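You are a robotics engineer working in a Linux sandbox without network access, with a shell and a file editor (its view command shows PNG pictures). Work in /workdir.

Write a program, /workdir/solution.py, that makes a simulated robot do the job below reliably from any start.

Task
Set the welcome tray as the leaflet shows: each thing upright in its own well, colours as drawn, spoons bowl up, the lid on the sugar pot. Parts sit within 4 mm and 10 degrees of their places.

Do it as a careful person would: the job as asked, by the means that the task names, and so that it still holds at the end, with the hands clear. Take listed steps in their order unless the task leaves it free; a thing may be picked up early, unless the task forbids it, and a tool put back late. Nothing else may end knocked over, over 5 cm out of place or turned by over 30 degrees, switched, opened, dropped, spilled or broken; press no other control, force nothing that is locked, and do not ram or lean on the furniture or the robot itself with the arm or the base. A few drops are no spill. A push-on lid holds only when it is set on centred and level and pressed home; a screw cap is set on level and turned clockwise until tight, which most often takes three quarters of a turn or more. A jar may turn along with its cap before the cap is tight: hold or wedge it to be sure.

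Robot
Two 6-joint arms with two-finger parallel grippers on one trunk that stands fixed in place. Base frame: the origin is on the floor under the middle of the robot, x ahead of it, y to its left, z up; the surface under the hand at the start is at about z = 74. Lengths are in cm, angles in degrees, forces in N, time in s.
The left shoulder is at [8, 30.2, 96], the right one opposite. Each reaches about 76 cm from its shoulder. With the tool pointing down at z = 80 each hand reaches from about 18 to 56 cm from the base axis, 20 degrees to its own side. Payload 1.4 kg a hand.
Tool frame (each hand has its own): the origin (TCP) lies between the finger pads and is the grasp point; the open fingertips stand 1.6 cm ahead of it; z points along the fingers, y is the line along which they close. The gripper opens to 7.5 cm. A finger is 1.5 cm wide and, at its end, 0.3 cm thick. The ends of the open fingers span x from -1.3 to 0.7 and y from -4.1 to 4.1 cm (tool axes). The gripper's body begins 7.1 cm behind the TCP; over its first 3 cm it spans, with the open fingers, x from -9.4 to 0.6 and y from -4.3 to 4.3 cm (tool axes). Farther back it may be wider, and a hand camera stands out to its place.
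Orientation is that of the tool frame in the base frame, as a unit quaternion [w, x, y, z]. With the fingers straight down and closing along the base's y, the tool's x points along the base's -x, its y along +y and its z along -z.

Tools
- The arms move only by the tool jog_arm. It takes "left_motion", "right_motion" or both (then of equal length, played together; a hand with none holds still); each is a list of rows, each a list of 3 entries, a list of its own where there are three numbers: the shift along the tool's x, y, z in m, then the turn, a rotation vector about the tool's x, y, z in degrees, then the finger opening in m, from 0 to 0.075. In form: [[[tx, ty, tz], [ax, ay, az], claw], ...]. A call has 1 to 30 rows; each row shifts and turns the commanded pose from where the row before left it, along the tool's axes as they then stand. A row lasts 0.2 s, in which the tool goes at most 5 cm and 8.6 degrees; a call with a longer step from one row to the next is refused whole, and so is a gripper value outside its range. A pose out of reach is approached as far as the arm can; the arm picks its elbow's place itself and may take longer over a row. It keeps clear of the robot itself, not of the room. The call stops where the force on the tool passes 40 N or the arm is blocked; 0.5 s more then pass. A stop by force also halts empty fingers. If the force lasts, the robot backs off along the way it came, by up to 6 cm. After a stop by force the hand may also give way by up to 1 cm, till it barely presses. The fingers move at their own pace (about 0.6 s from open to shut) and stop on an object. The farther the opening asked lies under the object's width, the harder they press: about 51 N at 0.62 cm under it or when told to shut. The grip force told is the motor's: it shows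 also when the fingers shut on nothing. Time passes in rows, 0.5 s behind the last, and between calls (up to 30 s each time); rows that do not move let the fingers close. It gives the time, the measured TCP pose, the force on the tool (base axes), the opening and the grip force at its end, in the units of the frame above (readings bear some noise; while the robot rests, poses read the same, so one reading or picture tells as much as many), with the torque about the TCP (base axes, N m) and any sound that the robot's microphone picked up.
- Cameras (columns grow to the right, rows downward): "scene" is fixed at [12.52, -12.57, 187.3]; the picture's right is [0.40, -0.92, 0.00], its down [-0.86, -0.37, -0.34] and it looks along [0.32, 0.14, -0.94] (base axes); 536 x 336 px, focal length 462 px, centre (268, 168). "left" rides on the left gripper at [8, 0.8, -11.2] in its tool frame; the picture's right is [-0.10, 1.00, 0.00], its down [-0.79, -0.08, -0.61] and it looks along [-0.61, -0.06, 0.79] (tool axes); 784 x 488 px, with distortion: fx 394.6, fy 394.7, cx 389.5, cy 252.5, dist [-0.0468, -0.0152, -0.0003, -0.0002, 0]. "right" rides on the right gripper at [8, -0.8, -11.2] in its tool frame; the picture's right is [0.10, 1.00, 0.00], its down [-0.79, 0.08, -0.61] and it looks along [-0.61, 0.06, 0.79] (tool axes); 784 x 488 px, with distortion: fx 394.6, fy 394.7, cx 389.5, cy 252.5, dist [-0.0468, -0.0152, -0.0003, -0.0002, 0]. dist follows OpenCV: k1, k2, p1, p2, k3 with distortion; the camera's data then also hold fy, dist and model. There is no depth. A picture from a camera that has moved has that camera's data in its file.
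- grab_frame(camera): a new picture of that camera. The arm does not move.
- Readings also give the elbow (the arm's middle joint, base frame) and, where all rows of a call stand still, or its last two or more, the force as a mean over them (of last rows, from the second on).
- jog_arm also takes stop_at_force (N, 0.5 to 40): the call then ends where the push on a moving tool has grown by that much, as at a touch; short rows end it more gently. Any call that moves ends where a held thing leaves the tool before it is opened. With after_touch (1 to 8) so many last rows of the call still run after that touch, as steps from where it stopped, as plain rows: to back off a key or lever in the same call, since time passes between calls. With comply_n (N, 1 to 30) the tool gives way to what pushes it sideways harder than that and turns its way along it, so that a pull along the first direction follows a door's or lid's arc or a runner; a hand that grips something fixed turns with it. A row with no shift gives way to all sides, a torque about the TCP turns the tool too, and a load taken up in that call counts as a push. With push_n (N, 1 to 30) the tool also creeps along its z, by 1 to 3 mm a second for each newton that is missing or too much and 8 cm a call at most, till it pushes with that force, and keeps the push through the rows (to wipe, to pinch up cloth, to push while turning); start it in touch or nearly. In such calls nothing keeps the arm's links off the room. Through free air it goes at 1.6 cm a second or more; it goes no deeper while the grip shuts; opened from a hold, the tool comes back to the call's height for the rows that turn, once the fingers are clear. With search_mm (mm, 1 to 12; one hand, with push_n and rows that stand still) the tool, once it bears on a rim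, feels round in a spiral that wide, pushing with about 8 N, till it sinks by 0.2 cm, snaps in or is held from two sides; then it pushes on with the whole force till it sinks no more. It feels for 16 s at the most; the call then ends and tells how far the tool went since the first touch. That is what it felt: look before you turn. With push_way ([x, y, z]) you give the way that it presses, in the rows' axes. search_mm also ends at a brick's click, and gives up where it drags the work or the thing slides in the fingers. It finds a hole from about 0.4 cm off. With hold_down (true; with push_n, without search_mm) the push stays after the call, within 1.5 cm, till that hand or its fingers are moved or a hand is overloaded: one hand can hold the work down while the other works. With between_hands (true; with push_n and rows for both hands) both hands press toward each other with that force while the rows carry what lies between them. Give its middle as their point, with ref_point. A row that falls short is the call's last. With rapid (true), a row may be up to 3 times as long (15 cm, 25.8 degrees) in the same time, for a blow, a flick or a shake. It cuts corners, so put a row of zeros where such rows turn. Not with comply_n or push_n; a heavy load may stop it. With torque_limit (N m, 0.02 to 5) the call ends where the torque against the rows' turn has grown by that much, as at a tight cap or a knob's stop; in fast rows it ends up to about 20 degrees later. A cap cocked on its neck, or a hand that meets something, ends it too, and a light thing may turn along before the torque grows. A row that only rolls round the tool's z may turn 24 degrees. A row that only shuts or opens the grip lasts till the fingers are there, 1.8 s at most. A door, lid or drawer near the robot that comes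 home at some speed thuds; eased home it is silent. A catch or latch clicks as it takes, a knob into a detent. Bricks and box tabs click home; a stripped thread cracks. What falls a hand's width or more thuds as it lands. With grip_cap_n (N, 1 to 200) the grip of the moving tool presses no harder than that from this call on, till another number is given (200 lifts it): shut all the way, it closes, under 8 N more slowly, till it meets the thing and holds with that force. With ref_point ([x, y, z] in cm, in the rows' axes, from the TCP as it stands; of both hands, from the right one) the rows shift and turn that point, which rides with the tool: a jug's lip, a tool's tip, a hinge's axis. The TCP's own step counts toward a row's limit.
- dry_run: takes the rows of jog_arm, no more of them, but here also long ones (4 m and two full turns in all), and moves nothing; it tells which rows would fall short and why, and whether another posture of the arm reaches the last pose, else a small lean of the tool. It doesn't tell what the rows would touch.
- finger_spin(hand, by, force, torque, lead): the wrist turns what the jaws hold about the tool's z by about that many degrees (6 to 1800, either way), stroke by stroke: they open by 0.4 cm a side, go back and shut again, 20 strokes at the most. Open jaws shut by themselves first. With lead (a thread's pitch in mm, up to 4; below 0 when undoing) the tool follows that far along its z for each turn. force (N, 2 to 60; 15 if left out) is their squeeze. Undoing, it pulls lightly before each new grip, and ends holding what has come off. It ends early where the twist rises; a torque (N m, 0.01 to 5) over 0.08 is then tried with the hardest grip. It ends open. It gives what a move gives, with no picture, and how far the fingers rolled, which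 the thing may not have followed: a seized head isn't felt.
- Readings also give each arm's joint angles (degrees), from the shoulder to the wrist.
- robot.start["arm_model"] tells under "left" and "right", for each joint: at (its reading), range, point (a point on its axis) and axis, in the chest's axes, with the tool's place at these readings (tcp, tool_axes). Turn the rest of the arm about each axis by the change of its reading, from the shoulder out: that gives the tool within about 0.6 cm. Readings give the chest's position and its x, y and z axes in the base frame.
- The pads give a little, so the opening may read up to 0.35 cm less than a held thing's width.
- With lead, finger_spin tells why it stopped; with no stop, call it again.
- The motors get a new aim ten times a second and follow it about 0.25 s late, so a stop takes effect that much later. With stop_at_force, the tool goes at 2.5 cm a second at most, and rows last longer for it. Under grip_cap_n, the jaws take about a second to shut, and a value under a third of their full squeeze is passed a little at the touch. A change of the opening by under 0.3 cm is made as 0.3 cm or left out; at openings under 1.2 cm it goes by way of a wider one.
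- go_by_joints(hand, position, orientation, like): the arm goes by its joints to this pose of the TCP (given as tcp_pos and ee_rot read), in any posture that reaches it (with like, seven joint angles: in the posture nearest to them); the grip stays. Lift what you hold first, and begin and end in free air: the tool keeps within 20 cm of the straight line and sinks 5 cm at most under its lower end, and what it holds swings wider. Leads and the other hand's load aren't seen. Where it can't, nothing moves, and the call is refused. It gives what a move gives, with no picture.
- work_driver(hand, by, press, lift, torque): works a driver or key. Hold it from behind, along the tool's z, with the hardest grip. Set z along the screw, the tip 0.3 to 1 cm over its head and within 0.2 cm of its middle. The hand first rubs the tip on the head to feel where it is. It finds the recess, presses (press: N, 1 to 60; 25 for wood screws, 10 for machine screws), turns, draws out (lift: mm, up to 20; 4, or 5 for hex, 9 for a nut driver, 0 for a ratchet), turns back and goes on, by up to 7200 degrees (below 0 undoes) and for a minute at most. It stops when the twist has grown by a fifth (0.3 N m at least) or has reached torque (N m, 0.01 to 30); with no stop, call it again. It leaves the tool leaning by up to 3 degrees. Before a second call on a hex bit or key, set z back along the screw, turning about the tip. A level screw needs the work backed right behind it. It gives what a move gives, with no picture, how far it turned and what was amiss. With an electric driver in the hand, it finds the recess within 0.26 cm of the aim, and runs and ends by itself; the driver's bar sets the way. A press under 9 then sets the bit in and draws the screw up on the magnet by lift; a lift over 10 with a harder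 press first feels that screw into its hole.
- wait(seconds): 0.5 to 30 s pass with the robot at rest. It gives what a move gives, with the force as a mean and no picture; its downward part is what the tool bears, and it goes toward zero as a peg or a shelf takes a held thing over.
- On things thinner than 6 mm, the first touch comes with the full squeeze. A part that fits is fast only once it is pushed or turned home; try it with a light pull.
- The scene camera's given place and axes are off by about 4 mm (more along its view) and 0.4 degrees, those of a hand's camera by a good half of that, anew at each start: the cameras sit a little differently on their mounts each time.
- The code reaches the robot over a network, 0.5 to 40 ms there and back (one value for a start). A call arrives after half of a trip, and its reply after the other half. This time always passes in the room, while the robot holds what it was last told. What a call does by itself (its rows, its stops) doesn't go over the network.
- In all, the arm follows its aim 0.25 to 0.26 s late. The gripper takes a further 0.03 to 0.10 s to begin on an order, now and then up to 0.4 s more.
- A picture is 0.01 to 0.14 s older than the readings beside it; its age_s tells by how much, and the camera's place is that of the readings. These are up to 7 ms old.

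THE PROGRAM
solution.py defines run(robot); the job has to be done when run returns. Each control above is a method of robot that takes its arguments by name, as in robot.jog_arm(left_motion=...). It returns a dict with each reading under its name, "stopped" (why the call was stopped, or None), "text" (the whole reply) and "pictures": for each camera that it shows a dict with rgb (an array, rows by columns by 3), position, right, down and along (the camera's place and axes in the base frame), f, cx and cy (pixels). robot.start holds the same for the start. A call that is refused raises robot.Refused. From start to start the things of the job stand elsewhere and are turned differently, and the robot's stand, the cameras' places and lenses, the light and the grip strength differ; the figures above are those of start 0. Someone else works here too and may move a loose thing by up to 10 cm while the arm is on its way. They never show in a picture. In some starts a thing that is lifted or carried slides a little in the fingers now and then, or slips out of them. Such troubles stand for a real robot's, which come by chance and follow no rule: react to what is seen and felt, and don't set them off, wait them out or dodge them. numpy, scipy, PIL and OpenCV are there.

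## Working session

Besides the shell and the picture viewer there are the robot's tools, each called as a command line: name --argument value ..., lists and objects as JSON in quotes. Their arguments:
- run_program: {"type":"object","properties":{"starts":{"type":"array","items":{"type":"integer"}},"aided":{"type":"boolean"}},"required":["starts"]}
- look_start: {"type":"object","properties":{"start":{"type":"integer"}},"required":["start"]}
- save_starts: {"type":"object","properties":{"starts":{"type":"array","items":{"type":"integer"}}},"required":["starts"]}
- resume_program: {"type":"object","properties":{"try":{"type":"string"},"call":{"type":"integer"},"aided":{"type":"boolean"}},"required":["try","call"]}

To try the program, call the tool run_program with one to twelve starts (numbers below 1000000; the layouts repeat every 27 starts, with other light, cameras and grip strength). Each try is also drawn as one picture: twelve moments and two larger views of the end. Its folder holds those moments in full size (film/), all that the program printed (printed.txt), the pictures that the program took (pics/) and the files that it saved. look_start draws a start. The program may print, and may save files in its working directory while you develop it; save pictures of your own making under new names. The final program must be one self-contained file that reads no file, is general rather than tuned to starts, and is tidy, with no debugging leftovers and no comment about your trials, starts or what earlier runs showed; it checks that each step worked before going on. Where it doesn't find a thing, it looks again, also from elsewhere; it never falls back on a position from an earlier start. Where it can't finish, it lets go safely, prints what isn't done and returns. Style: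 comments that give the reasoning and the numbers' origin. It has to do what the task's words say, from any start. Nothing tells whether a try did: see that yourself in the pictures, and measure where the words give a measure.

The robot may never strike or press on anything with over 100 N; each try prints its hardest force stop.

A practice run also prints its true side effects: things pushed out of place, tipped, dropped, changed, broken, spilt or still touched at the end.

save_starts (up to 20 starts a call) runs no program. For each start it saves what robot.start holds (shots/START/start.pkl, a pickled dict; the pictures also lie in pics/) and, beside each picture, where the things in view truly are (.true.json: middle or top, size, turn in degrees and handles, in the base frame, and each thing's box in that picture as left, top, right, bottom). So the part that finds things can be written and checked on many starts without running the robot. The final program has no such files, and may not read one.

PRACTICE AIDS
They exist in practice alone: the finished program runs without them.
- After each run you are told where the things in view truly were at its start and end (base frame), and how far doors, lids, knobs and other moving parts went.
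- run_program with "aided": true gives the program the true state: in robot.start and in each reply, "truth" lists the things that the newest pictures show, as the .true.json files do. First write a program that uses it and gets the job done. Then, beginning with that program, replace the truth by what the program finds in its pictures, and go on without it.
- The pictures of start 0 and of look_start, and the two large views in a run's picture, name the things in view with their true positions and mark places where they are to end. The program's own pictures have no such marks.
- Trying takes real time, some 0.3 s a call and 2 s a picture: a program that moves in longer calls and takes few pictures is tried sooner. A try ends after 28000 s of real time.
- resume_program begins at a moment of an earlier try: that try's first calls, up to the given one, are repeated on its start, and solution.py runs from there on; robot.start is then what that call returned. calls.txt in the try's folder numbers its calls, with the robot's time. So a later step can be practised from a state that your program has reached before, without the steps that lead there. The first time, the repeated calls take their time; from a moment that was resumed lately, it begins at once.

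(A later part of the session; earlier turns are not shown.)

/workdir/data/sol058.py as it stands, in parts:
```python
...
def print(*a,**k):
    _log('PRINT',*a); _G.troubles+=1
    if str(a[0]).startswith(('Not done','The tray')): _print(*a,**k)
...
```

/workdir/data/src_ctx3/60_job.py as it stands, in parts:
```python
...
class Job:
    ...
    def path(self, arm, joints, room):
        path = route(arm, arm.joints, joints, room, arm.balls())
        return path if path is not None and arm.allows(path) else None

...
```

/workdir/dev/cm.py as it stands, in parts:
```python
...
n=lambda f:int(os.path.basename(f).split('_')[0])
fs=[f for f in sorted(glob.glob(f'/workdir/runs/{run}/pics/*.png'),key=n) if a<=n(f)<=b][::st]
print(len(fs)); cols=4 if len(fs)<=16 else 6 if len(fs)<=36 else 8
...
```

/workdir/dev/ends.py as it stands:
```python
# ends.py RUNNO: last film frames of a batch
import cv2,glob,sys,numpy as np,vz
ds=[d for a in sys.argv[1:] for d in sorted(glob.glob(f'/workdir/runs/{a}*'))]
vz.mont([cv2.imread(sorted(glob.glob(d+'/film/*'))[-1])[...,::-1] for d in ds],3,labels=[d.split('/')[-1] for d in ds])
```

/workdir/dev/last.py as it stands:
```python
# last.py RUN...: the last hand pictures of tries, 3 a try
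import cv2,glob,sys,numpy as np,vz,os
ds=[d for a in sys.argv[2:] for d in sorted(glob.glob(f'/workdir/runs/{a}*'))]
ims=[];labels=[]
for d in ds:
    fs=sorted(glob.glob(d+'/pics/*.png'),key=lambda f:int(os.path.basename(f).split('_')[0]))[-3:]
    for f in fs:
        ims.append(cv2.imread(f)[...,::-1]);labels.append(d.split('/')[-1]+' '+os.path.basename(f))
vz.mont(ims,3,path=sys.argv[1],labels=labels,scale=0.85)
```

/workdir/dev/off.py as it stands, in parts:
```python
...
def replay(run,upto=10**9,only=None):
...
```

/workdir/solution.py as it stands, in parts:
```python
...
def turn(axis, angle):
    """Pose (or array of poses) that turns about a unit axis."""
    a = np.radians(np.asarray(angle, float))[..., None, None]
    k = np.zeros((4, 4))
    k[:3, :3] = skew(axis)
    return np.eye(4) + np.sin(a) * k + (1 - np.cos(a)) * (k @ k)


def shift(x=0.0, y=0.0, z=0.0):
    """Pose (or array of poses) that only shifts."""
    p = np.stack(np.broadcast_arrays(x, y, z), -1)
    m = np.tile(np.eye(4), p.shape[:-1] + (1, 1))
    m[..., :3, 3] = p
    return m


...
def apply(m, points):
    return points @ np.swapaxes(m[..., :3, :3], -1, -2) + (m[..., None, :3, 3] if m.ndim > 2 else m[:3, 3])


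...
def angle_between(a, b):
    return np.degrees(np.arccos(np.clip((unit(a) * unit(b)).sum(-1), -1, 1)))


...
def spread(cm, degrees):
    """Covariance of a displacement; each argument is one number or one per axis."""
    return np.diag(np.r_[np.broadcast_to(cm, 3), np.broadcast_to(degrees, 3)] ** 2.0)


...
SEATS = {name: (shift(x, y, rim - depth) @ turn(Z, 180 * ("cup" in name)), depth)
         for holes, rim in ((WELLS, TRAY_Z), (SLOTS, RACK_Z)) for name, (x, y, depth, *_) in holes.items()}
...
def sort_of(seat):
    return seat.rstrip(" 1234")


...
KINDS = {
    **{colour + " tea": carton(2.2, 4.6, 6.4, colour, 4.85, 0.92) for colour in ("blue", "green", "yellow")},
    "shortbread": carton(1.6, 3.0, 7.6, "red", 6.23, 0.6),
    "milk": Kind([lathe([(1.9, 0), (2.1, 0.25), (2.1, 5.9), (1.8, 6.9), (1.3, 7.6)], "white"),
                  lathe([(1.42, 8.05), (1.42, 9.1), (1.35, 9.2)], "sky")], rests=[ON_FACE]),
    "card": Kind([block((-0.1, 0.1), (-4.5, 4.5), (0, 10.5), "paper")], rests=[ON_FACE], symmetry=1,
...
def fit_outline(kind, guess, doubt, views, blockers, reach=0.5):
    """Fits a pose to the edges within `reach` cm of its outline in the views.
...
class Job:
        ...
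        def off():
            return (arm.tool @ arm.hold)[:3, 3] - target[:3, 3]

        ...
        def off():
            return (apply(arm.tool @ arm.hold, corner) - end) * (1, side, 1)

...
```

View /tmp/a.png

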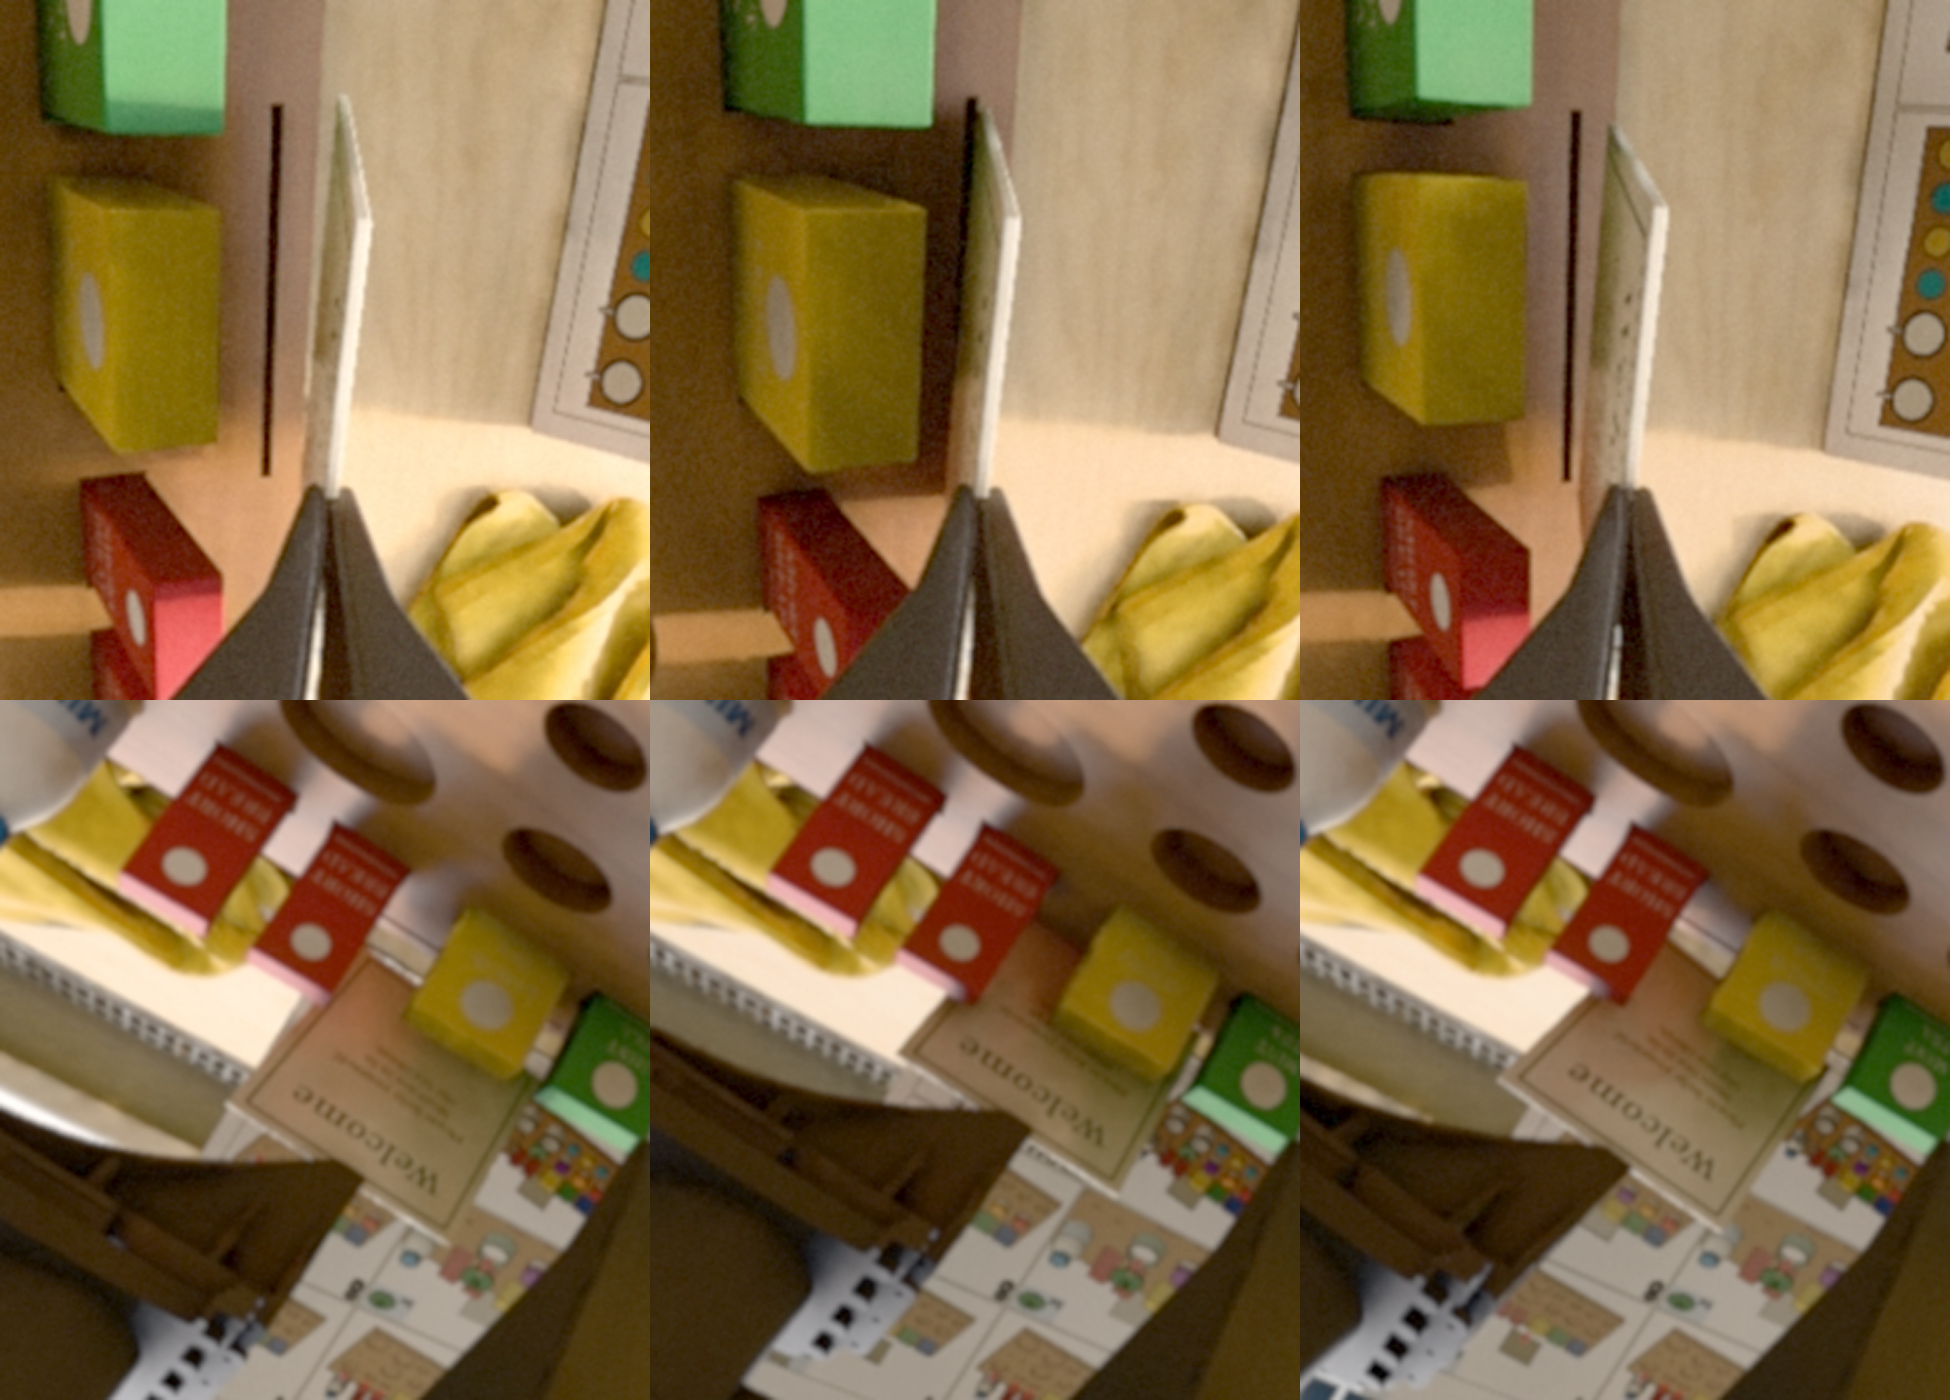

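run_program --starts '[117,118,119,120,121,122]'

```text
start 117: the program ran to its end; ended at 1550 s after 1053 calls; force stops 0; side effects: none; picture: runs/062_start117/film.png
truly, at the start (base frame, cm): blue tea carton middle [62.8, 16.2, 78.4], turned 75.0 degrees; green tea carton middle [62.1, 30.4, 78.4], turned 45.0 degrees; yellow tea carton middle [62.2, 24.1, 78.4], turned 114.0 degrees; shortbread packet middle [46.1, 35.8, 74.8], turned -2.0 degrees; shortbread packet middle [39.8, 23.6, 79.0], turned 114.0 degrees; small milk bottle middle [56.1, 10.1, 79.8], turned 7.0 degrees; mini red jam jar middle [52.2, 19.0, 77.4], turned -82.0 degrees; mini orange jam jar middle [53.5, 26.6, 77.4], turned 64.0 degrees; mini purple jam jar middle [38.9, 17.3, 77.4], turned 84.0 degrees; gold coffee capsule middle [34.2, 27.7, 76.7], turned 112.0 degrees; teal coffee capsule middle [33.7, -2.9, 76.7], turned -47.0 degrees; gold coffee capsule middle [37.8, 4.8, 76.7], turned 44.0 degrees; teal coffee capsule middle [36.5, 11.6, 76.7], turned -90.0 degrees; blue rimmed cup middle [36.7, -42.0, 78.1], turned -57.0 degrees; coffee spoon middle [62.4, -35.2, 80.9], turned -90.0 degrees; blue rimmed cup middle [48.7, -54.1, 78.1], turned 87.0 degrees
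truly, at the end (base frame, cm): blue tea carton middle [59.3, 1.6, 79.0], turned 90.0 degrees; green tea carton middle [59.3, -4.2, 79.0], turned 90.0 degrees; yellow tea carton middle [59.3, -9.9, 79.0], turned 89.0 degrees; shortbread packet middle [59.3, -20.6, 79.6], turned -90.0 degrees; shortbread packet middle [59.3, -16.2, 79.6], turned 90.0 degrees; small milk bottle middle [59.3, -26.7, 80.4], turned -17.0 degrees; mini red jam jar middle [52.5, 1.6, 78.2], turned 23.0 degrees; mini orange jam jar middle [52.5, -4.6, 78.2], turned 29.0 degrees; mini purple jam jar middle [52.6, -10.7, 78.2], turned 55.0 degrees; gold coffee capsule middle [45.7, -7.4, 77.7], turned -11.0 degrees; teal coffee capsule middle [45.7, -2.3, 77.7], turned -68.0 degrees; gold coffee capsule middle [45.6, 2.8, 77.7], turned 55.0 degrees; teal coffee capsule middle [45.7, -12.3, 77.7], turned -119.0 degrees; blue rimmed cup middle [44.9, -26.4, 79.1], turned 176.0 degrees; coffee spoon middle [52.8, -23.9, 81.0], turned -91.0 degrees; blue rimmed cup middle [44.9, -18.3, 79.1], turned 179.0 degrees
red jam: the red jam slipped out of the fingers
red jam: the red jam had to be looked at from elsewhere
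gold capsule 2: the gold capsule needs another grip
The tray is set.

start 118: the program ran to its end; ended at 1437 s after 972 calls; force stops 0; side effects: none; picture: runs/062_start118/film.png
truly, at the start (base frame, cm): blue tea carton middle [51.1, 4.3, 78.4], turned -103.0 degrees; green tea carton middle [54.8, 25.0, 78.4], turned -93.0 degrees; yellow tea carton middle [51.5, 13.7, 78.4], turned -90.0 degrees; shortbread packet middle [28.1, 1.1, 79.0], turned -162.0 degrees; shortbread packet middle [30.7, 14.4, 79.0], turned 83.0 degrees; small milk bottle middle [39.8, 6.1, 79.8], turned 143.0 degrees; mini red jam jar middle [35.0, 14.0, 77.4], turned -90.0 degrees; mini orange jam jar middle [32.4, 7.5, 77.4], turned -124.0 degrees; mini purple jam jar middle [35.0, 25.1, 77.4], turned 114.0 degrees; gold coffee capsule middle [47.6, 23.2, 76.7], turned 27.0 degrees; teal coffee capsule middle [24.0, -17.8, 76.7], turned -102.0 degrees; gold coffee capsule middle [28.3, -7.1, 76.7], turned -173.0 degrees; teal coffee capsule middle [24.0, 12.1, 76.7], turned -30.0 degrees; blue rimmed cup middle [21.2, -31.5, 77.8], turned 82.0 degrees; coffee spoon middle [52.4, -40.2, 80.9], turned -90.0 degrees; blue rimmed cup middle [34.1, -50.0, 78.1], turned -37.0 degrees
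truly, at the end (base frame, cm): blue tea carton middle [49.3, -3.4, 79.0], turned -90.0 degrees; green tea carton middle [49.3, -9.1, 79.0], turned -90.0 degrees; yellow tea carton middle [49.3, -15.0, 79.0], turned -90.0 degrees; shortbread packet middle [49.3, -21.2, 79.6], turned 90.0 degrees; shortbread packet middle [49.2, -25.6, 79.6], turned 90.0 degrees; small milk bottle middle [49.3, -31.7, 80.4], turned 152.0 degrees; mini red jam jar middle [42.5, -3.3, 78.2], turned -164.0 degrees; mini orange jam jar middle [42.5, -9.6, 78.2], turned -154.0 degrees; mini purple jam jar middle [42.5, -15.8, 78.2], turned -12.0 degrees; gold coffee capsule middle [35.7, -12.4, 77.7], turned -54.0 degrees; teal coffee capsule middle [35.7, -7.2, 77.7], turned -53.0 degrees; gold coffee capsule middle [35.6, -2.4, 77.7], turned 162.0 degrees; teal coffee capsule middle [35.7, -17.3, 77.7], turned -61.0 degrees; blue rimmed cup middle [34.9, -31.6, 79.1], turned -177.0 degrees; coffee spoon middle [42.7, -32.9, 81.0], turned -91.0 degrees; blue rimmed cup middle [34.9, -23.2, 79.1], turned 177.0 degrees
purple jam: the purple jam needs another grip
cup 2: the cup is not where it was
The tray is set.

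start 119: the program ran to its end; ended at 1772 s after 1193 calls; force stops 0; side effects: none; picture: runs/062_start119/film.png
truly, at the start (base frame, cm): blue tea carton middle [58.4, 5.9, 78.4], turned 159.0 degrees; green tea carton middle [53.7, 23.4, 78.4], turned -70.0 degrees; yellow tea carton middle [56.5, 13.7, 78.4], turned -90.0 degrees; shortbread packet middle [48.5, 21.0, 79.0], turned -90.0 degrees; shortbread packet middle [47.2, 11.1, 79.0], turned -106.0 degrees; small milk bottle middle [46.7, 5.6, 79.8], turned -20.0 degrees; mini red jam jar middle [30.2, -15.0, 77.4], turned 145.0 degrees; mini orange jam jar middle [29.7, 12.0, 77.4], turned 21.0 degrees; mini purple jam jar middle [38.9, 13.0, 77.4], turned 77.0 degrees; gold coffee capsule middle [39.4, 6.6, 76.7], turned 94.0 degrees; teal coffee capsule middle [28.4, -5.3, 76.7], turned 52.0 degrees; gold coffee capsule middle [39.0, 21.5, 76.7], turned -91.0 degrees; teal coffee capsule middle [30.9, 5.4, 76.7], turned 163.0 degrees; blue rimmed cup middle [26.9, -42.7, 78.1], turned 19.0 degrees; coffee spoon middle [57.4, -40.2, 80.9], turned -90.0 degrees; blue rimmed cup middle [31.5, -59.8, 78.1], turned -81.0 degrees
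truly, at the end (base frame, cm): blue tea carton middle [54.3, -3.3, 79.0], turned 90.0 degrees; green tea carton middle [54.3, -9.1, 79.0], turned -90.0 degrees; yellow tea carton middle [54.4, -15.0, 79.0], turned -90.0 degrees; shortbread packet middle [54.3, -25.5, 79.6], turned -90.0 degrees; shortbread packet middle [54.4, -21.1, 79.6], turned -90.0 degrees; small milk bottle middle [54.3, -31.8, 80.4], turned -14.0 degrees; mini red jam jar middle [47.5, -3.3, 78.2], turned 88.0 degrees; mini orange jam jar middle [47.6, -9.5, 78.2], turned -7.0 degrees; mini purple jam jar middle [47.5, -15.8, 78.2], turned 47.0 degrees; gold coffee capsule middle [40.8, -12.3, 77.7], turned -114.0 degrees; teal coffee capsule middle [40.7, -7.4, 77.7], turned -136.0 degrees; gold coffee capsule middle [40.8, -2.3, 77.7], turned -130.0 degrees; teal coffee capsule middle [40.8, -17.3, 77.7], turned 125.0 degrees; blue rimmed cup middle [40.0, -31.5, 79.1], turned -178.0 degrees; coffee spoon middle [48.0, -28.9, 81.0], turned -90.0 degrees; blue rimmed cup middle [39.8, -23.4, 79.1], turned -179.0 degrees
blue tea: the blue tea needs another grip
green tea: the green tea had to be looked at from elsewhere
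shortbread 1: the shortbread had to be looked at from elsewhere
gold capsule 2: the gold capsule needs another grip
the cup does not go down there
cup 1: the cup needs another grip
The tray is set.

start 120: the program ran to its end; ended at 1723 s after 1133 calls; force stops 0; side effects: none; picture: runs/062_start120/film.png
truly, at the start (base frame, cm): blue tea carton middle [51.5, 0.9, 78.4], turned -90.0 degrees; green tea carton middle [54.8, 18.0, 78.4], turned 96.0 degrees; yellow tea carton middle [53.6, 12.5, 78.4], turned -166.0 degrees; shortbread packet middle [45.8, 20.4, 79.0], turned -95.0 degrees; shortbread packet middle [27.9, 12.2, 79.0], turned 114.0 degrees; small milk bottle middle [45.4, 0.9, 79.8], turned 0.0 degrees; mini red jam jar middle [35.7, 12.6, 77.4], turned -163.0 degrees; mini orange jam jar middle [33.2, 6.1, 77.4], turned -54.0 degrees; mini purple jam jar middle [31.6, 24.8, 76.0], turned 4.0 degrees; gold coffee capsule middle [22.7, 14.7, 76.7], turned 129.0 degrees; teal coffee capsule middle [19.2, -8.5, 75.5], turned 107.0 degrees; gold coffee capsule middle [31.7, -0.8, 76.7], turned -78.0 degrees; teal coffee capsule middle [25.1, 0.5, 76.7], turned -105.0 degrees; blue rimmed cup middle [21.7, -18.3, 78.0], turned -5.0 degrees; coffee spoon middle [52.4, -45.2, 80.9], turned -90.0 degrees; blue rimmed cup middle [36.1, -68.1, 77.3], turned -62.0 degrees
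truly, at the end (base frame, cm): blue tea carton middle [49.2, -8.3, 79.0], turned -90.0 degrees; green tea carton middle [49.3, -14.1, 79.0], turned -90.0 degrees; yellow tea carton middle [49.3, -19.9, 79.0], turned -90.0 degrees; shortbread packet middle [49.3, -30.5, 79.6], turned 90.0 degrees; shortbread packet middle [49.2, -26.1, 79.6], turned 90.0 degrees; small milk bottle middle [49.3, -36.7, 80.4], turned -87.0 degrees; mini red jam jar middle [42.4, -8.3, 78.2], turned 173.0 degrees; mini orange jam jar middle [42.3, -14.6, 78.2], turned -60.0 degrees; mini purple jam jar middle [42.4, -20.8, 78.2], turned -161.0 degrees; gold coffee capsule middle [35.5, -17.3, 77.7], turned -97.0 degrees; teal coffee capsule middle [35.7, -22.3, 77.7], turned 70.0 degrees; gold coffee capsule middle [35.7, -7.4, 77.7], turned 109.0 degrees; teal coffee capsule middle [35.6, -12.3, 77.7], turned 20.0 degrees; blue rimmed cup middle [34.9, -36.6, 79.1], turned 177.0 degrees; coffee spoon middle [43.0, -33.9, 81.0], turned -90.0 degrees; blue rimmed cup middle [34.7, -28.3, 79.1], turned 180.0 degrees
teal capsule 2: the teal capsule had to be looked at from elsewhere
The tray is set.

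start 121: the program ran to its end; ended at 1944 s after 1243 calls; force stops 0; side effects: none; picture: runs/062_start121/film.png
truly, at the start (base frame, cm): blue tea carton middle [51.5, 15.9, 78.4], turned -90.0 degrees; green tea carton middle [49.4, 32.8, 78.4], turned -16.0 degrees; yellow tea carton middle [53.2, 23.5, 78.4], turned 1.0 degrees; shortbread packet middle [25.6, 41.5, 75.5], turned 178.0 degrees; shortbread packet middle [28.5, -1.6, 79.0], turned -38.0 degrees; small milk bottle middle [43.5, 17.0, 79.8], turned -90.0 degrees; mini red jam jar middle [37.8, 25.3, 77.4], turned -96.0 degrees; mini orange jam jar middle [30.9, 23.1, 77.4], turned -97.0 degrees; mini purple jam jar middle [36.2, 32.5, 77.4], turned 50.0 degrees; gold coffee capsule middle [26.5, 31.0, 76.7], turned -90.0 degrees; teal coffee capsule middle [45.1, 23.5, 76.7], turned 32.0 degrees; gold coffee capsule middle [19.6, 25.4, 75.5], turned 79.0 degrees; teal coffee capsule middle [27.9, 11.8, 76.7], turned 116.0 degrees; blue rimmed cup middle [29.6, -37.6, 78.1], turned 79.0 degrees; coffee spoon middle [52.4, -30.2, 80.9], turned -90.0 degrees; blue rimmed cup middle [27.3, -13.9, 78.1], turned -98.0 degrees
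truly, at the end (base frame, cm): blue tea carton middle [49.3, 6.6, 79.0], turned -90.0 degrees; green tea carton middle [49.3, 0.8, 79.0], turned -90.0 degrees; yellow tea carton middle [49.2, -5.0, 79.0], turned -90.0 degrees; shortbread packet middle [49.3, -15.5, 79.6], turned 90.0 degrees; shortbread packet middle [49.3, -11.2, 79.6], turned -90.0 degrees; small milk bottle middle [49.3, -21.7, 80.4], turned -96.0 degrees; mini red jam jar middle [42.5, 6.7, 78.2], turned -139.0 degrees; mini orange jam jar middle [42.4, 0.4, 78.2], turned 170.0 degrees; mini purple jam jar middle [42.5, -5.7, 78.2], turned -68.0 degrees; gold coffee capsule middle [35.7, 7.6, 77.7], turned 149.0 degrees; teal coffee capsule middle [35.6, -7.2, 77.7], turned -7.0 degrees; gold coffee capsule middle [35.7, -2.2, 77.7], turned -109.0 degrees; teal coffee capsule middle [35.7, 2.7, 77.7], turned 112.0 degrees; blue rimmed cup middle [34.9, -13.3, 79.1], turned -179.0 degrees; coffee spoon middle [42.8, -18.9, 81.0], turned -90.0 degrees; blue rimmed cup middle [34.8, -21.6, 79.1], turned 180.0 degrees
purple jam: the purple jam needs another grip
purple jam: the purple jam needs another grip
lid: the gold capsule is not where it was
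gold capsule 2: nothing found that can be moved there
gold capsule 2: nothing found that can be moved there
gold capsule 2: the gold capsule had to be looked at from elsewhere
The tray is set.

start 122: the program ran to its end; ended at 1384 s after 950 calls; force stops 0; side effects: none; picture: runs/062_start122/film.png
truly, at the start (base frame, cm): blue tea carton middle [53.3, 16.9, 78.4], turned 113.0 degrees; green tea carton middle [55.2, 32.2, 78.4], turned -67.0 degrees; yellow tea carton middle [53.1, 25.2, 78.4], turned -100.0 degrees; shortbread packet middle [48.5, 31.0, 79.0], turned -90.0 degrees; shortbread packet middle [44.8, 30.3, 79.0], turned -44.0 degrees; small milk bottle middle [45.0, 14.5, 79.8], turned -109.0 degrees; mini red jam jar middle [43.5, 23.0, 77.4], turned 93.0 degrees; mini orange jam jar middle [32.1, -1.4, 77.4], turned 117.0 degrees; mini purple jam jar middle [34.1, 31.5, 77.4], turned 5.0 degrees; gold coffee capsule middle [28.0, 32.9, 76.7], turned 56.0 degrees; teal coffee capsule middle [38.1, 22.4, 76.7], turned -174.0 degrees; gold coffee capsule middle [38.4, 15.3, 76.7], turned 89.0 degrees; teal coffee capsule middle [27.9, 12.1, 76.7], turned -133.0 degrees; blue rimmed cup middle [30.4, -13.5, 78.1], turned 4.0 degrees; coffee spoon middle [57.4, -30.2, 80.9], turned -90.0 degrees; blue rimmed cup middle [48.2, -31.7, 78.1], turned -7.0 degrees
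truly, at the end (base frame, cm): blue tea carton middle [54.3, 6.6, 79.0], turned 90.0 degrees; green tea carton middle [54.3, 0.8, 79.0], turned -90.0 degrees; shortbread packet middle [54.3, -15.6, 79.6], turned -90.0 degrees; shortbread packet middle [54.3, -11.2, 79.6], turned -90.0 degrees; small milk bottle middle [54.3, -21.7, 80.4], turned -132.0 degrees; mini red jam jar middle [47.4, 6.7, 78.2], turned 15.0 degrees; mini orange jam jar middle [47.6, 0.5, 78.2], turned 146.0 degrees; mini purple jam jar middle [47.5, -5.7, 78.2], turned -112.0 degrees; gold coffee capsule middle [40.8, -2.3, 77.7], turned -78.0 degrees; teal coffee capsule middle [40.7, -7.4, 77.7], turned 95.0 degrees; gold coffee capsule middle [40.6, 7.6, 77.7], turned 72.0 degrees; teal coffee capsule middle [40.6, 2.6, 77.7], turned 86.0 degrees; blue rimmed cup middle [39.9, -13.2, 79.1], turned 178.0 degrees; coffee spoon middle [48.0, -18.9, 81.0], turned -90.0 degrees; blue rimmed cup middle [39.9, -21.5, 79.1], turned 180.0 degrees; coffee spoon middle [47.8, -22.9, 81.0], turned -90.0 degrees
The tray is set.
```

```bash
cd /workdir/dev; python ends.py 062; cp /tmp/a.png /tmp/ends.png; python last.py /tmp/l1.png 062_start117 062_start118 062_start119; python last.py /tmp/l2.png 062_start120 062_start121 062_start122
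```

```text
(no output)
```

View /tmp/ends.png

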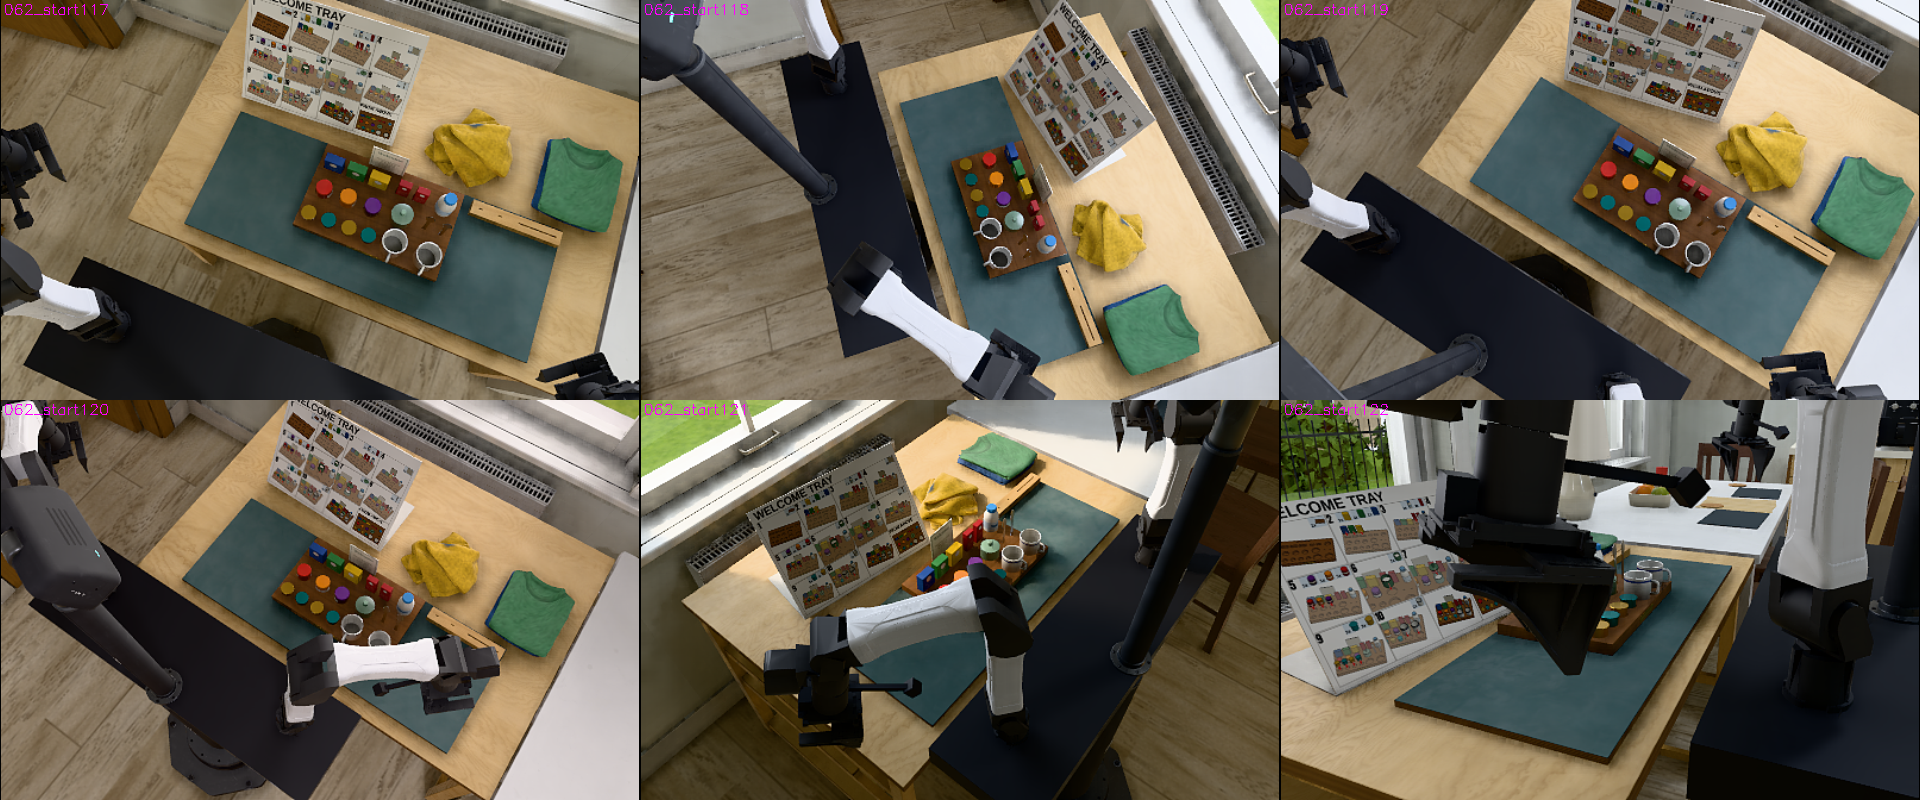

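View /tmp/l1.png

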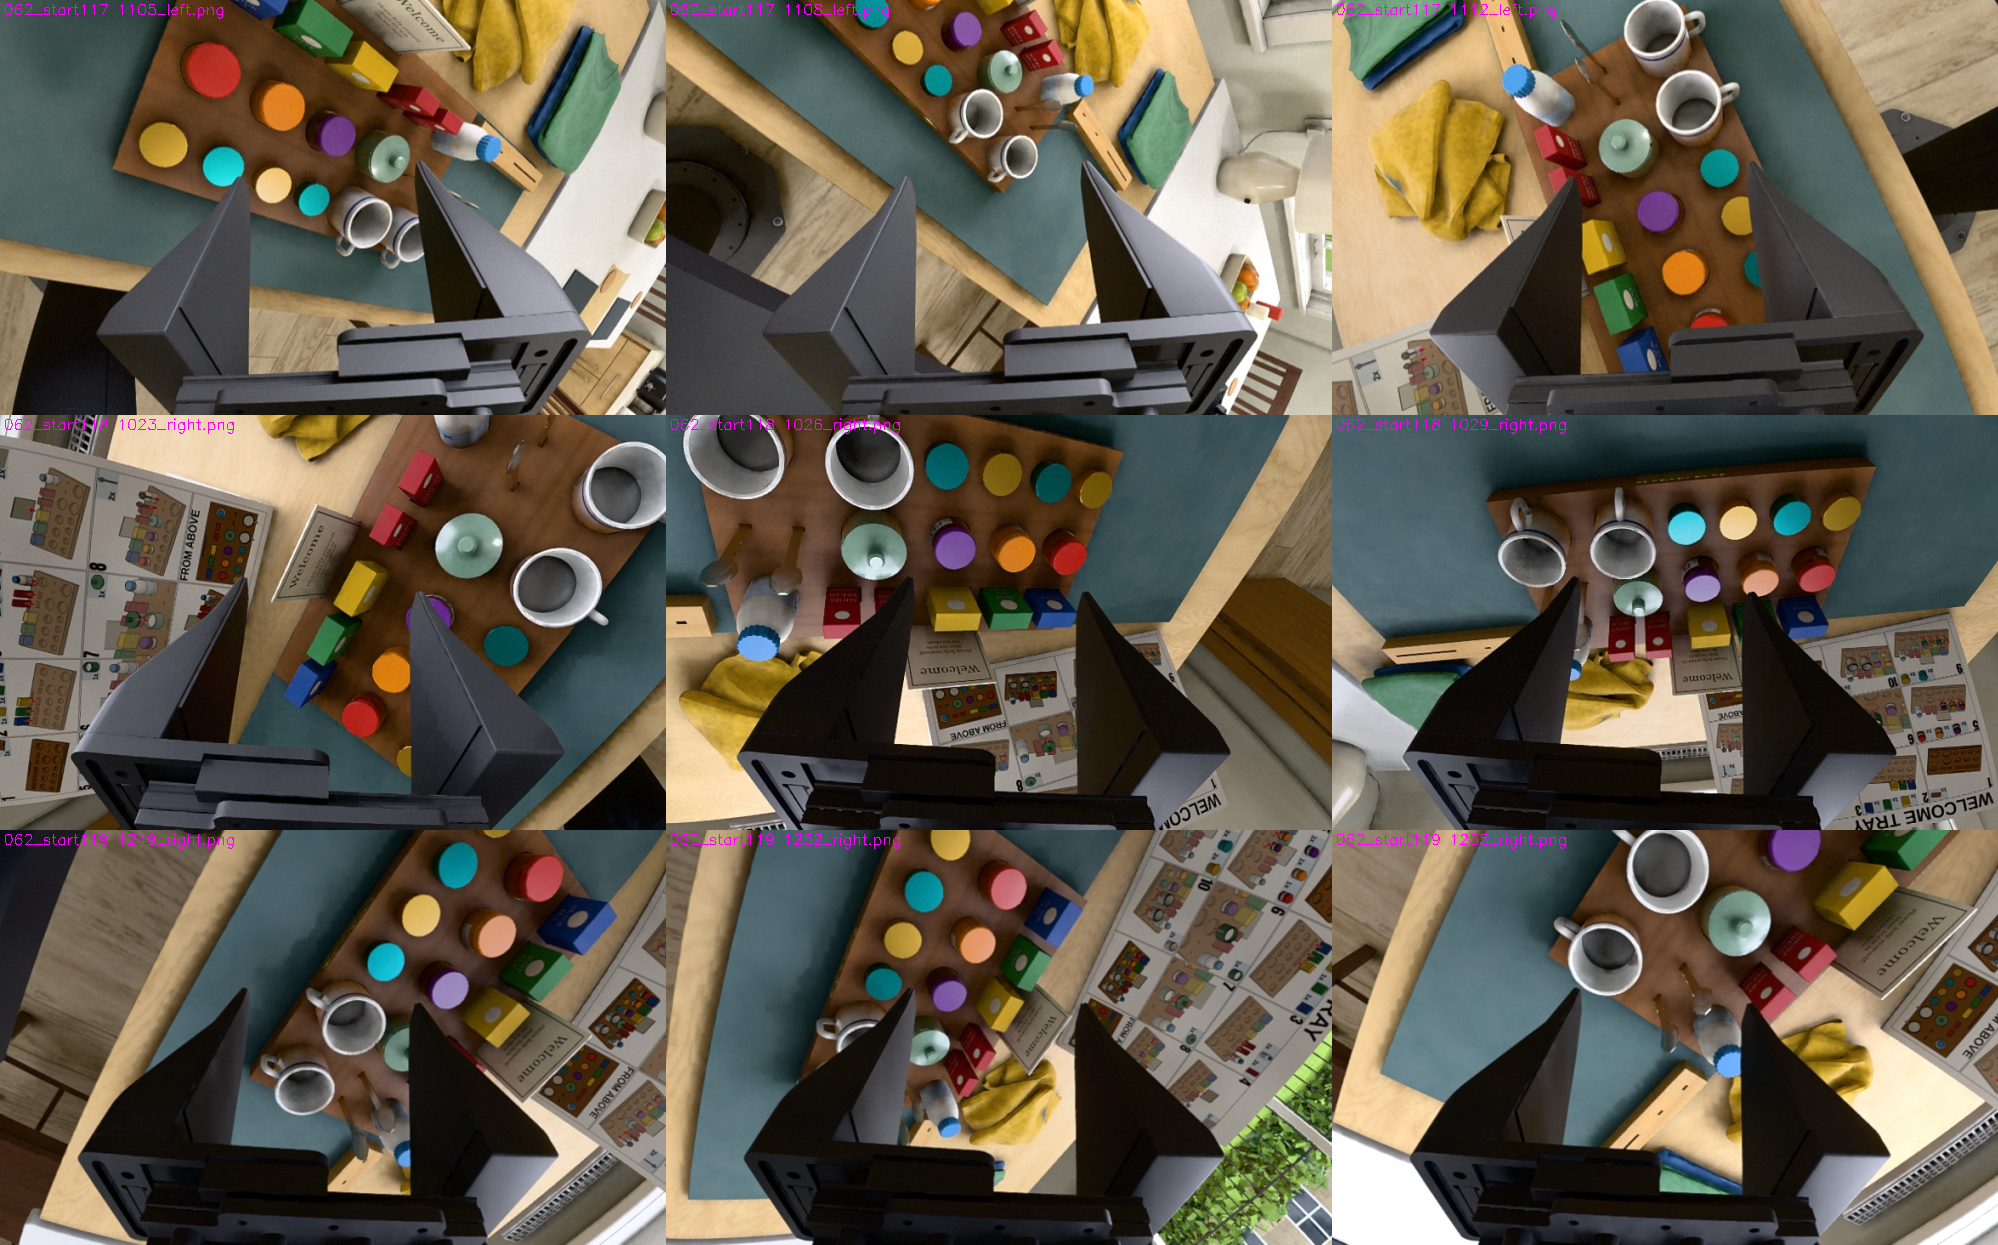

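View /tmp/l2.png

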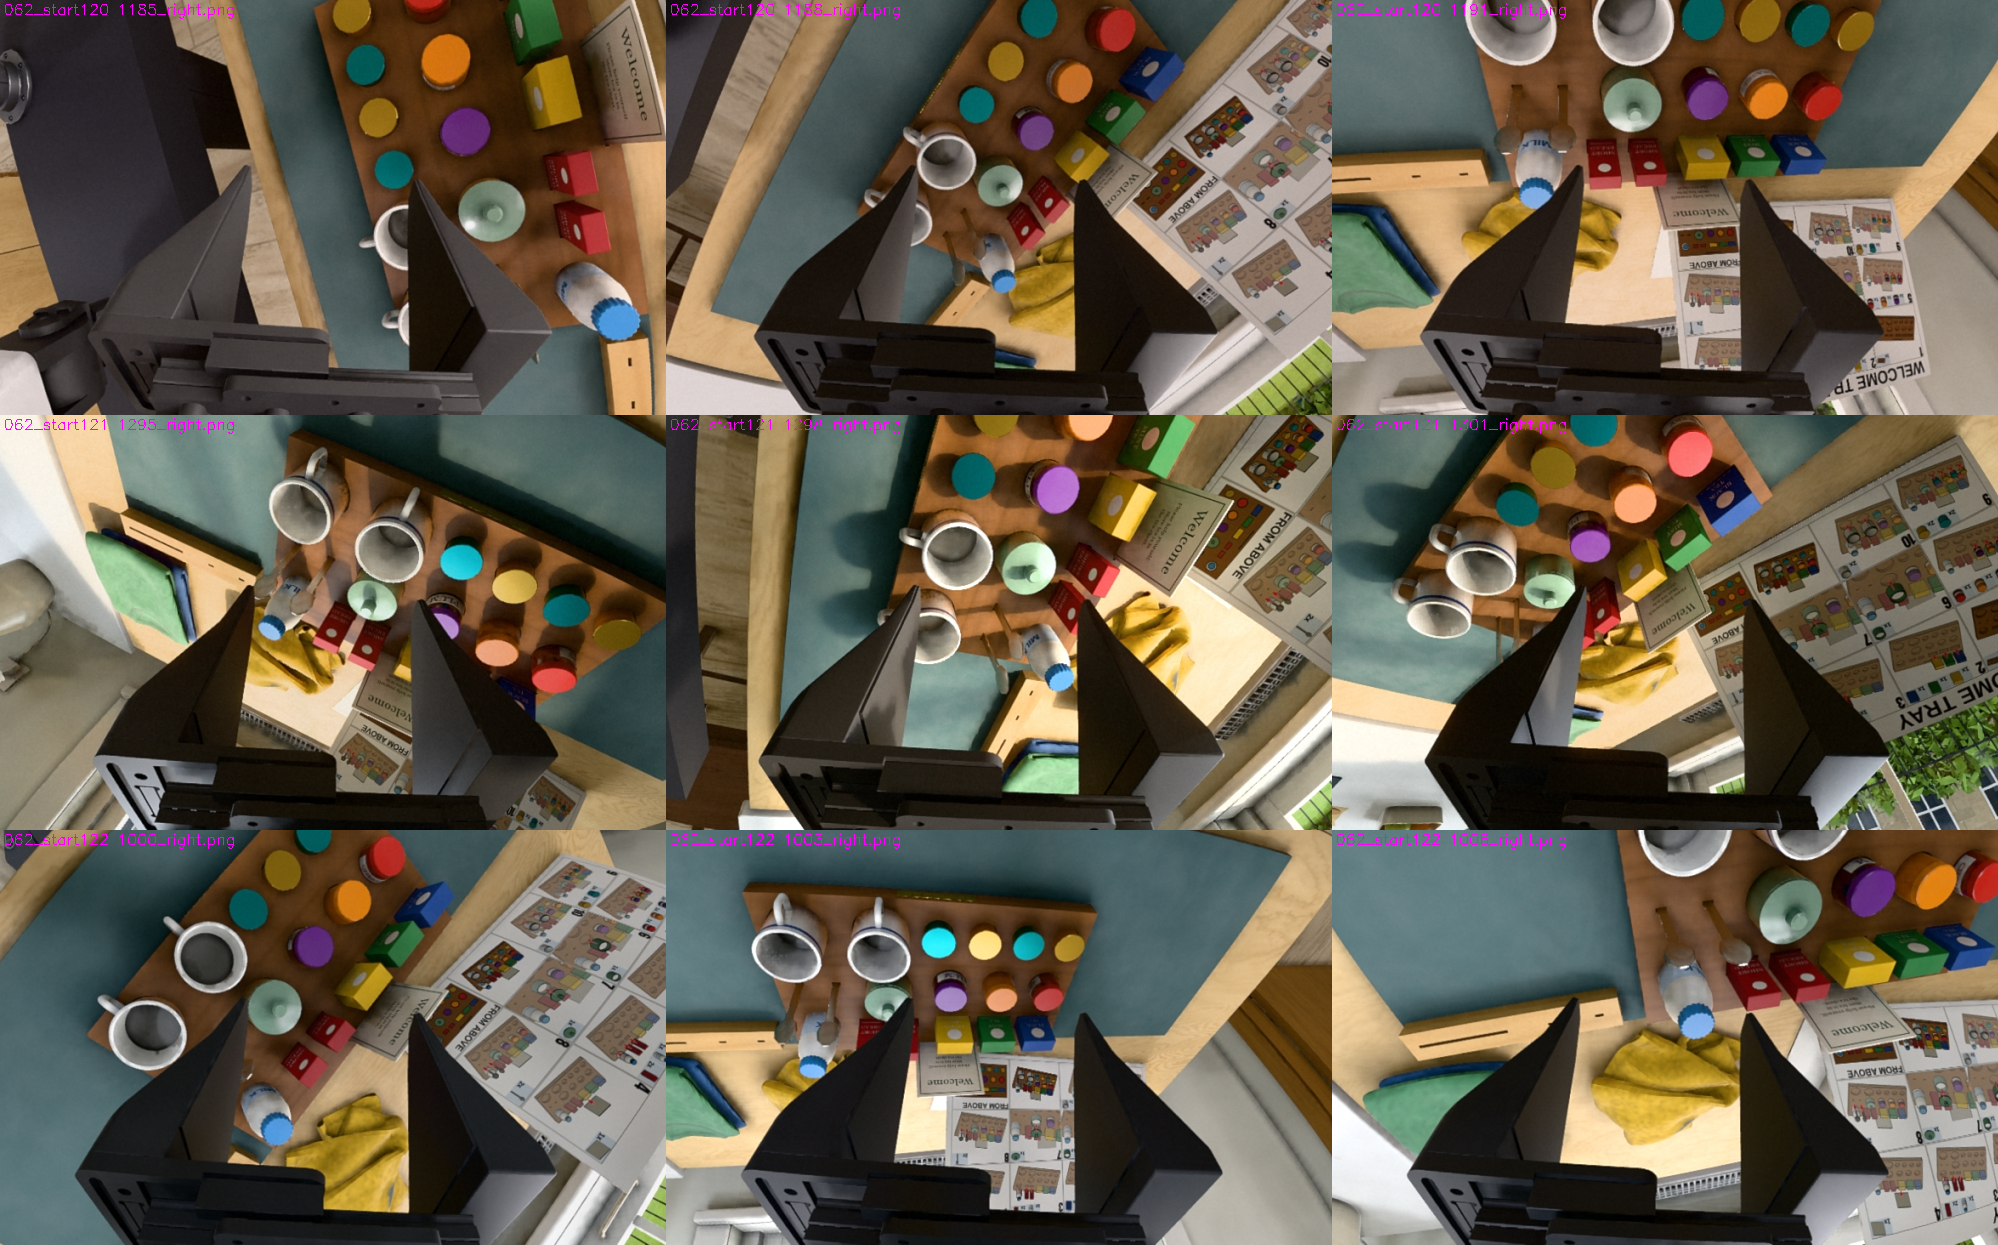

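```bash
cd /workdir; for r in 061_start113 061_start114 061_start115 061_start116 062_start1{17,18,19,20,21,22}; do echo "$r: $(grep -E 'slipped|does not go|no way|not where|Not done|is set' runs/$r/printed.txt | sed 's/^[a-z 0-9]*: the/the/' | sort | uniq -c | tr -s ' ' | tr '\n' ';')"; done
cd dev; export OMP_NUM_THREADS=1 PYTHONPATH=.:$PYTHONPATH
cat > meas.py <<'E'
import sys,glob,os,numpy as np,off
P=off.P
for run in sys.argv[1:]:
    ns=sorted(int(os.path.basename(f).split('_')[0]) for f in glob.glob(f'/workdir/runs/{run}/pics/*.png'))
    keep=set(ns[3:22])|set(ns[-8:])
    J,views=off.replay(run,only=lambda n:n in keep)
    views=[v for v in views if v.n in ns[-8:]]
    out=[]
    for step in [s for s in P.STEPS if P.sort_of(s) in('card','pot','lid','spoon')]:
        home=P.SEATS[step][0]; kind=P.KINDS[P.sort_of(step)]
        bl=P.FIXED+[(P.KINDS[P.sort_of(s)].hull,P.SEATS[s][0],0.1) for s in P.STEPS if s!=step]
        best=None
        starts=[home]+([P.shift(z=0.7)@home@P.turn(P.X,a) for a in(-20,-10,10,20)] if step=='card' else [])
        for st in starts:
            pose,_,share=P.fit_outline(kind,st,P.spread((0.6,0.6,0.6),(8,8,8)),views,bl,0.5)
            if best is None or share>best[1]+0.03: best=(pose,share)
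        pose,share=best
        d=np.linalg.norm(P.apply(pose,kind.middle)-P.apply(home,kind.middle))*10
        out.append(f'{step} {d:.1f}mm {P.angle_between(pose[:3,2],home[:3,2]):.0f}deg (fit {share:.2f})')
    print(run,' | '.join(out),flush=True)
E
(timeout 500 python meas.py 061_start113 061_start114 061_start115 061_start116 062_start117 > /tmp/m1.txt 2>&1 &
timeout 500 python meas.py 062_start118 062_start119 062_start120 062_start121 062_start122 > /tmp/m2.txt 2>&1; wait); cat /tmp/m1.txt /tmp/m2.txt; cd ..; cmp solution.py runs/062_start122/solution.py && cmp solution.py runs/061_start113/solution.py && echo "solution.py is the file that was run"
```

```text
061_start113:  1 The tray is set.; 1 the shortbread does not go down there;
061_start114:  1 Not done: card; 2 the blue tea is not where it was; 1 the card slipped out of the fingers; 1 the cup slipped out of the fingers; 3 the green tea is not where it was; 1 the yellow tea is not where it was;
061_start115:  1 The tray is set.;
061_start116:  1 The tray is set.; 1 cup 1: no way to set the cup down; 5 the cup does not go down there; 1 the cup slipped out of the fingers; 1 the pot slipped out of the fingers;
062_start117:  1 The tray is set.; 1 the red jam slipped out of the fingers;
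062_start118:  1 The tray is set.; 1 the cup is not where it was;
062_start119:  1 The tray is set.; 1 the cup does not go down there;
062_start120:  1 The tray is set.;
062_start121:  1 The tray is set.; 1 the gold capsule is not where it was;
062_start122:  1 The tray is set.;
061_start113 card 3.2mm 1deg (fit 0.67) | pot 1.7mm 0deg (fit 0.66) | lid 1.9mm 1deg (fit 0.84) | spoon 1 1.2mm 2deg (fit 0.50) | spoon 2 2.9mm 1deg (fit 0.78)
061_start114 card 10.7mm 11deg (fit 0.49) | pot 0.0mm 0deg (fit 0.00) | lid 2.1mm 1deg (fit 0.63) | spoon 1 1.7mm 2deg (fit 0.47) | spoon 2 1.8mm 2deg (fit 0.47)
061_start115 card 3.0mm 1deg (fit 0.61) | pot 1.3mm 1deg (fit 1.00) | lid 1.9mm 2deg (fit 0.84) | spoon 1 2.1mm 1deg (fit 0.78) | spoon 2 1.7mm 0deg (fit 0.55)
061_start116 card 1.9mm 0deg (fit 0.46) | pot 1.3mm 1deg (fit 0.57) | lid 2.1mm 2deg (fit 0.72) | spoon 1 1.1mm 0deg (fit 0.73) | spoon 2 1.7mm 1deg (fit 0.44)
062_start117 card 1.8mm 1deg (fit 0.50) | pot 0.0mm 0deg (fit 0.00) | lid 1.4mm 2deg (fit 0.82) | spoon 1 1.5mm 2deg (fit 0.75) | spoon 2 1.6mm 2deg (fit 0.83)
062_start118 card 2.3mm 2deg (fit 0.58) | pot 0.0mm 0deg (fit 0.00) | lid 1.6mm 2deg (fit 0.85) | spoon 1 0.6mm 0deg (fit 0.48) | spoon 2 1.3mm 1deg (fit 0.82)
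062_start119 card 2.4mm 3deg (fit 0.85) | pot 1.0mm 2deg (fit 0.63) | lid 1.1mm 1deg (fit 0.93) | spoon 1 2.5mm 2deg (fit 0.65) | spoon 2 1.8mm 1deg (fit 0.60)
062_start120 card 3.8mm 0deg (fit 0.63) | pot 0.0mm 0deg (fit 0.00) | lid 1.9mm 2deg (fit 0.62) | spoon 1 0.9mm 2deg (fit 0.45) | spoon 2 1.5mm 2deg (fit 0.32)
062_start121 card 1.1mm 3deg (fit 0.65) | pot 0.5mm 1deg (fit 0.50) | lid 0.6mm 1deg (fit 0.62) | spoon 1 1.1mm 0deg (fit 0.64) | spoon 2 1.3mm 3deg (fit 0.68)
062_start122 card 1.4mm 1deg (fit 0.62) | pot 0.7mm 0deg (fit 0.23) | lid 1.7mm 1deg (fit 0.93) | spoon 1 3.0mm 2deg (fit 0.59) | spoon 2 1.8mm 1deg (fit 0.84)
solution.py is the file that was run
```

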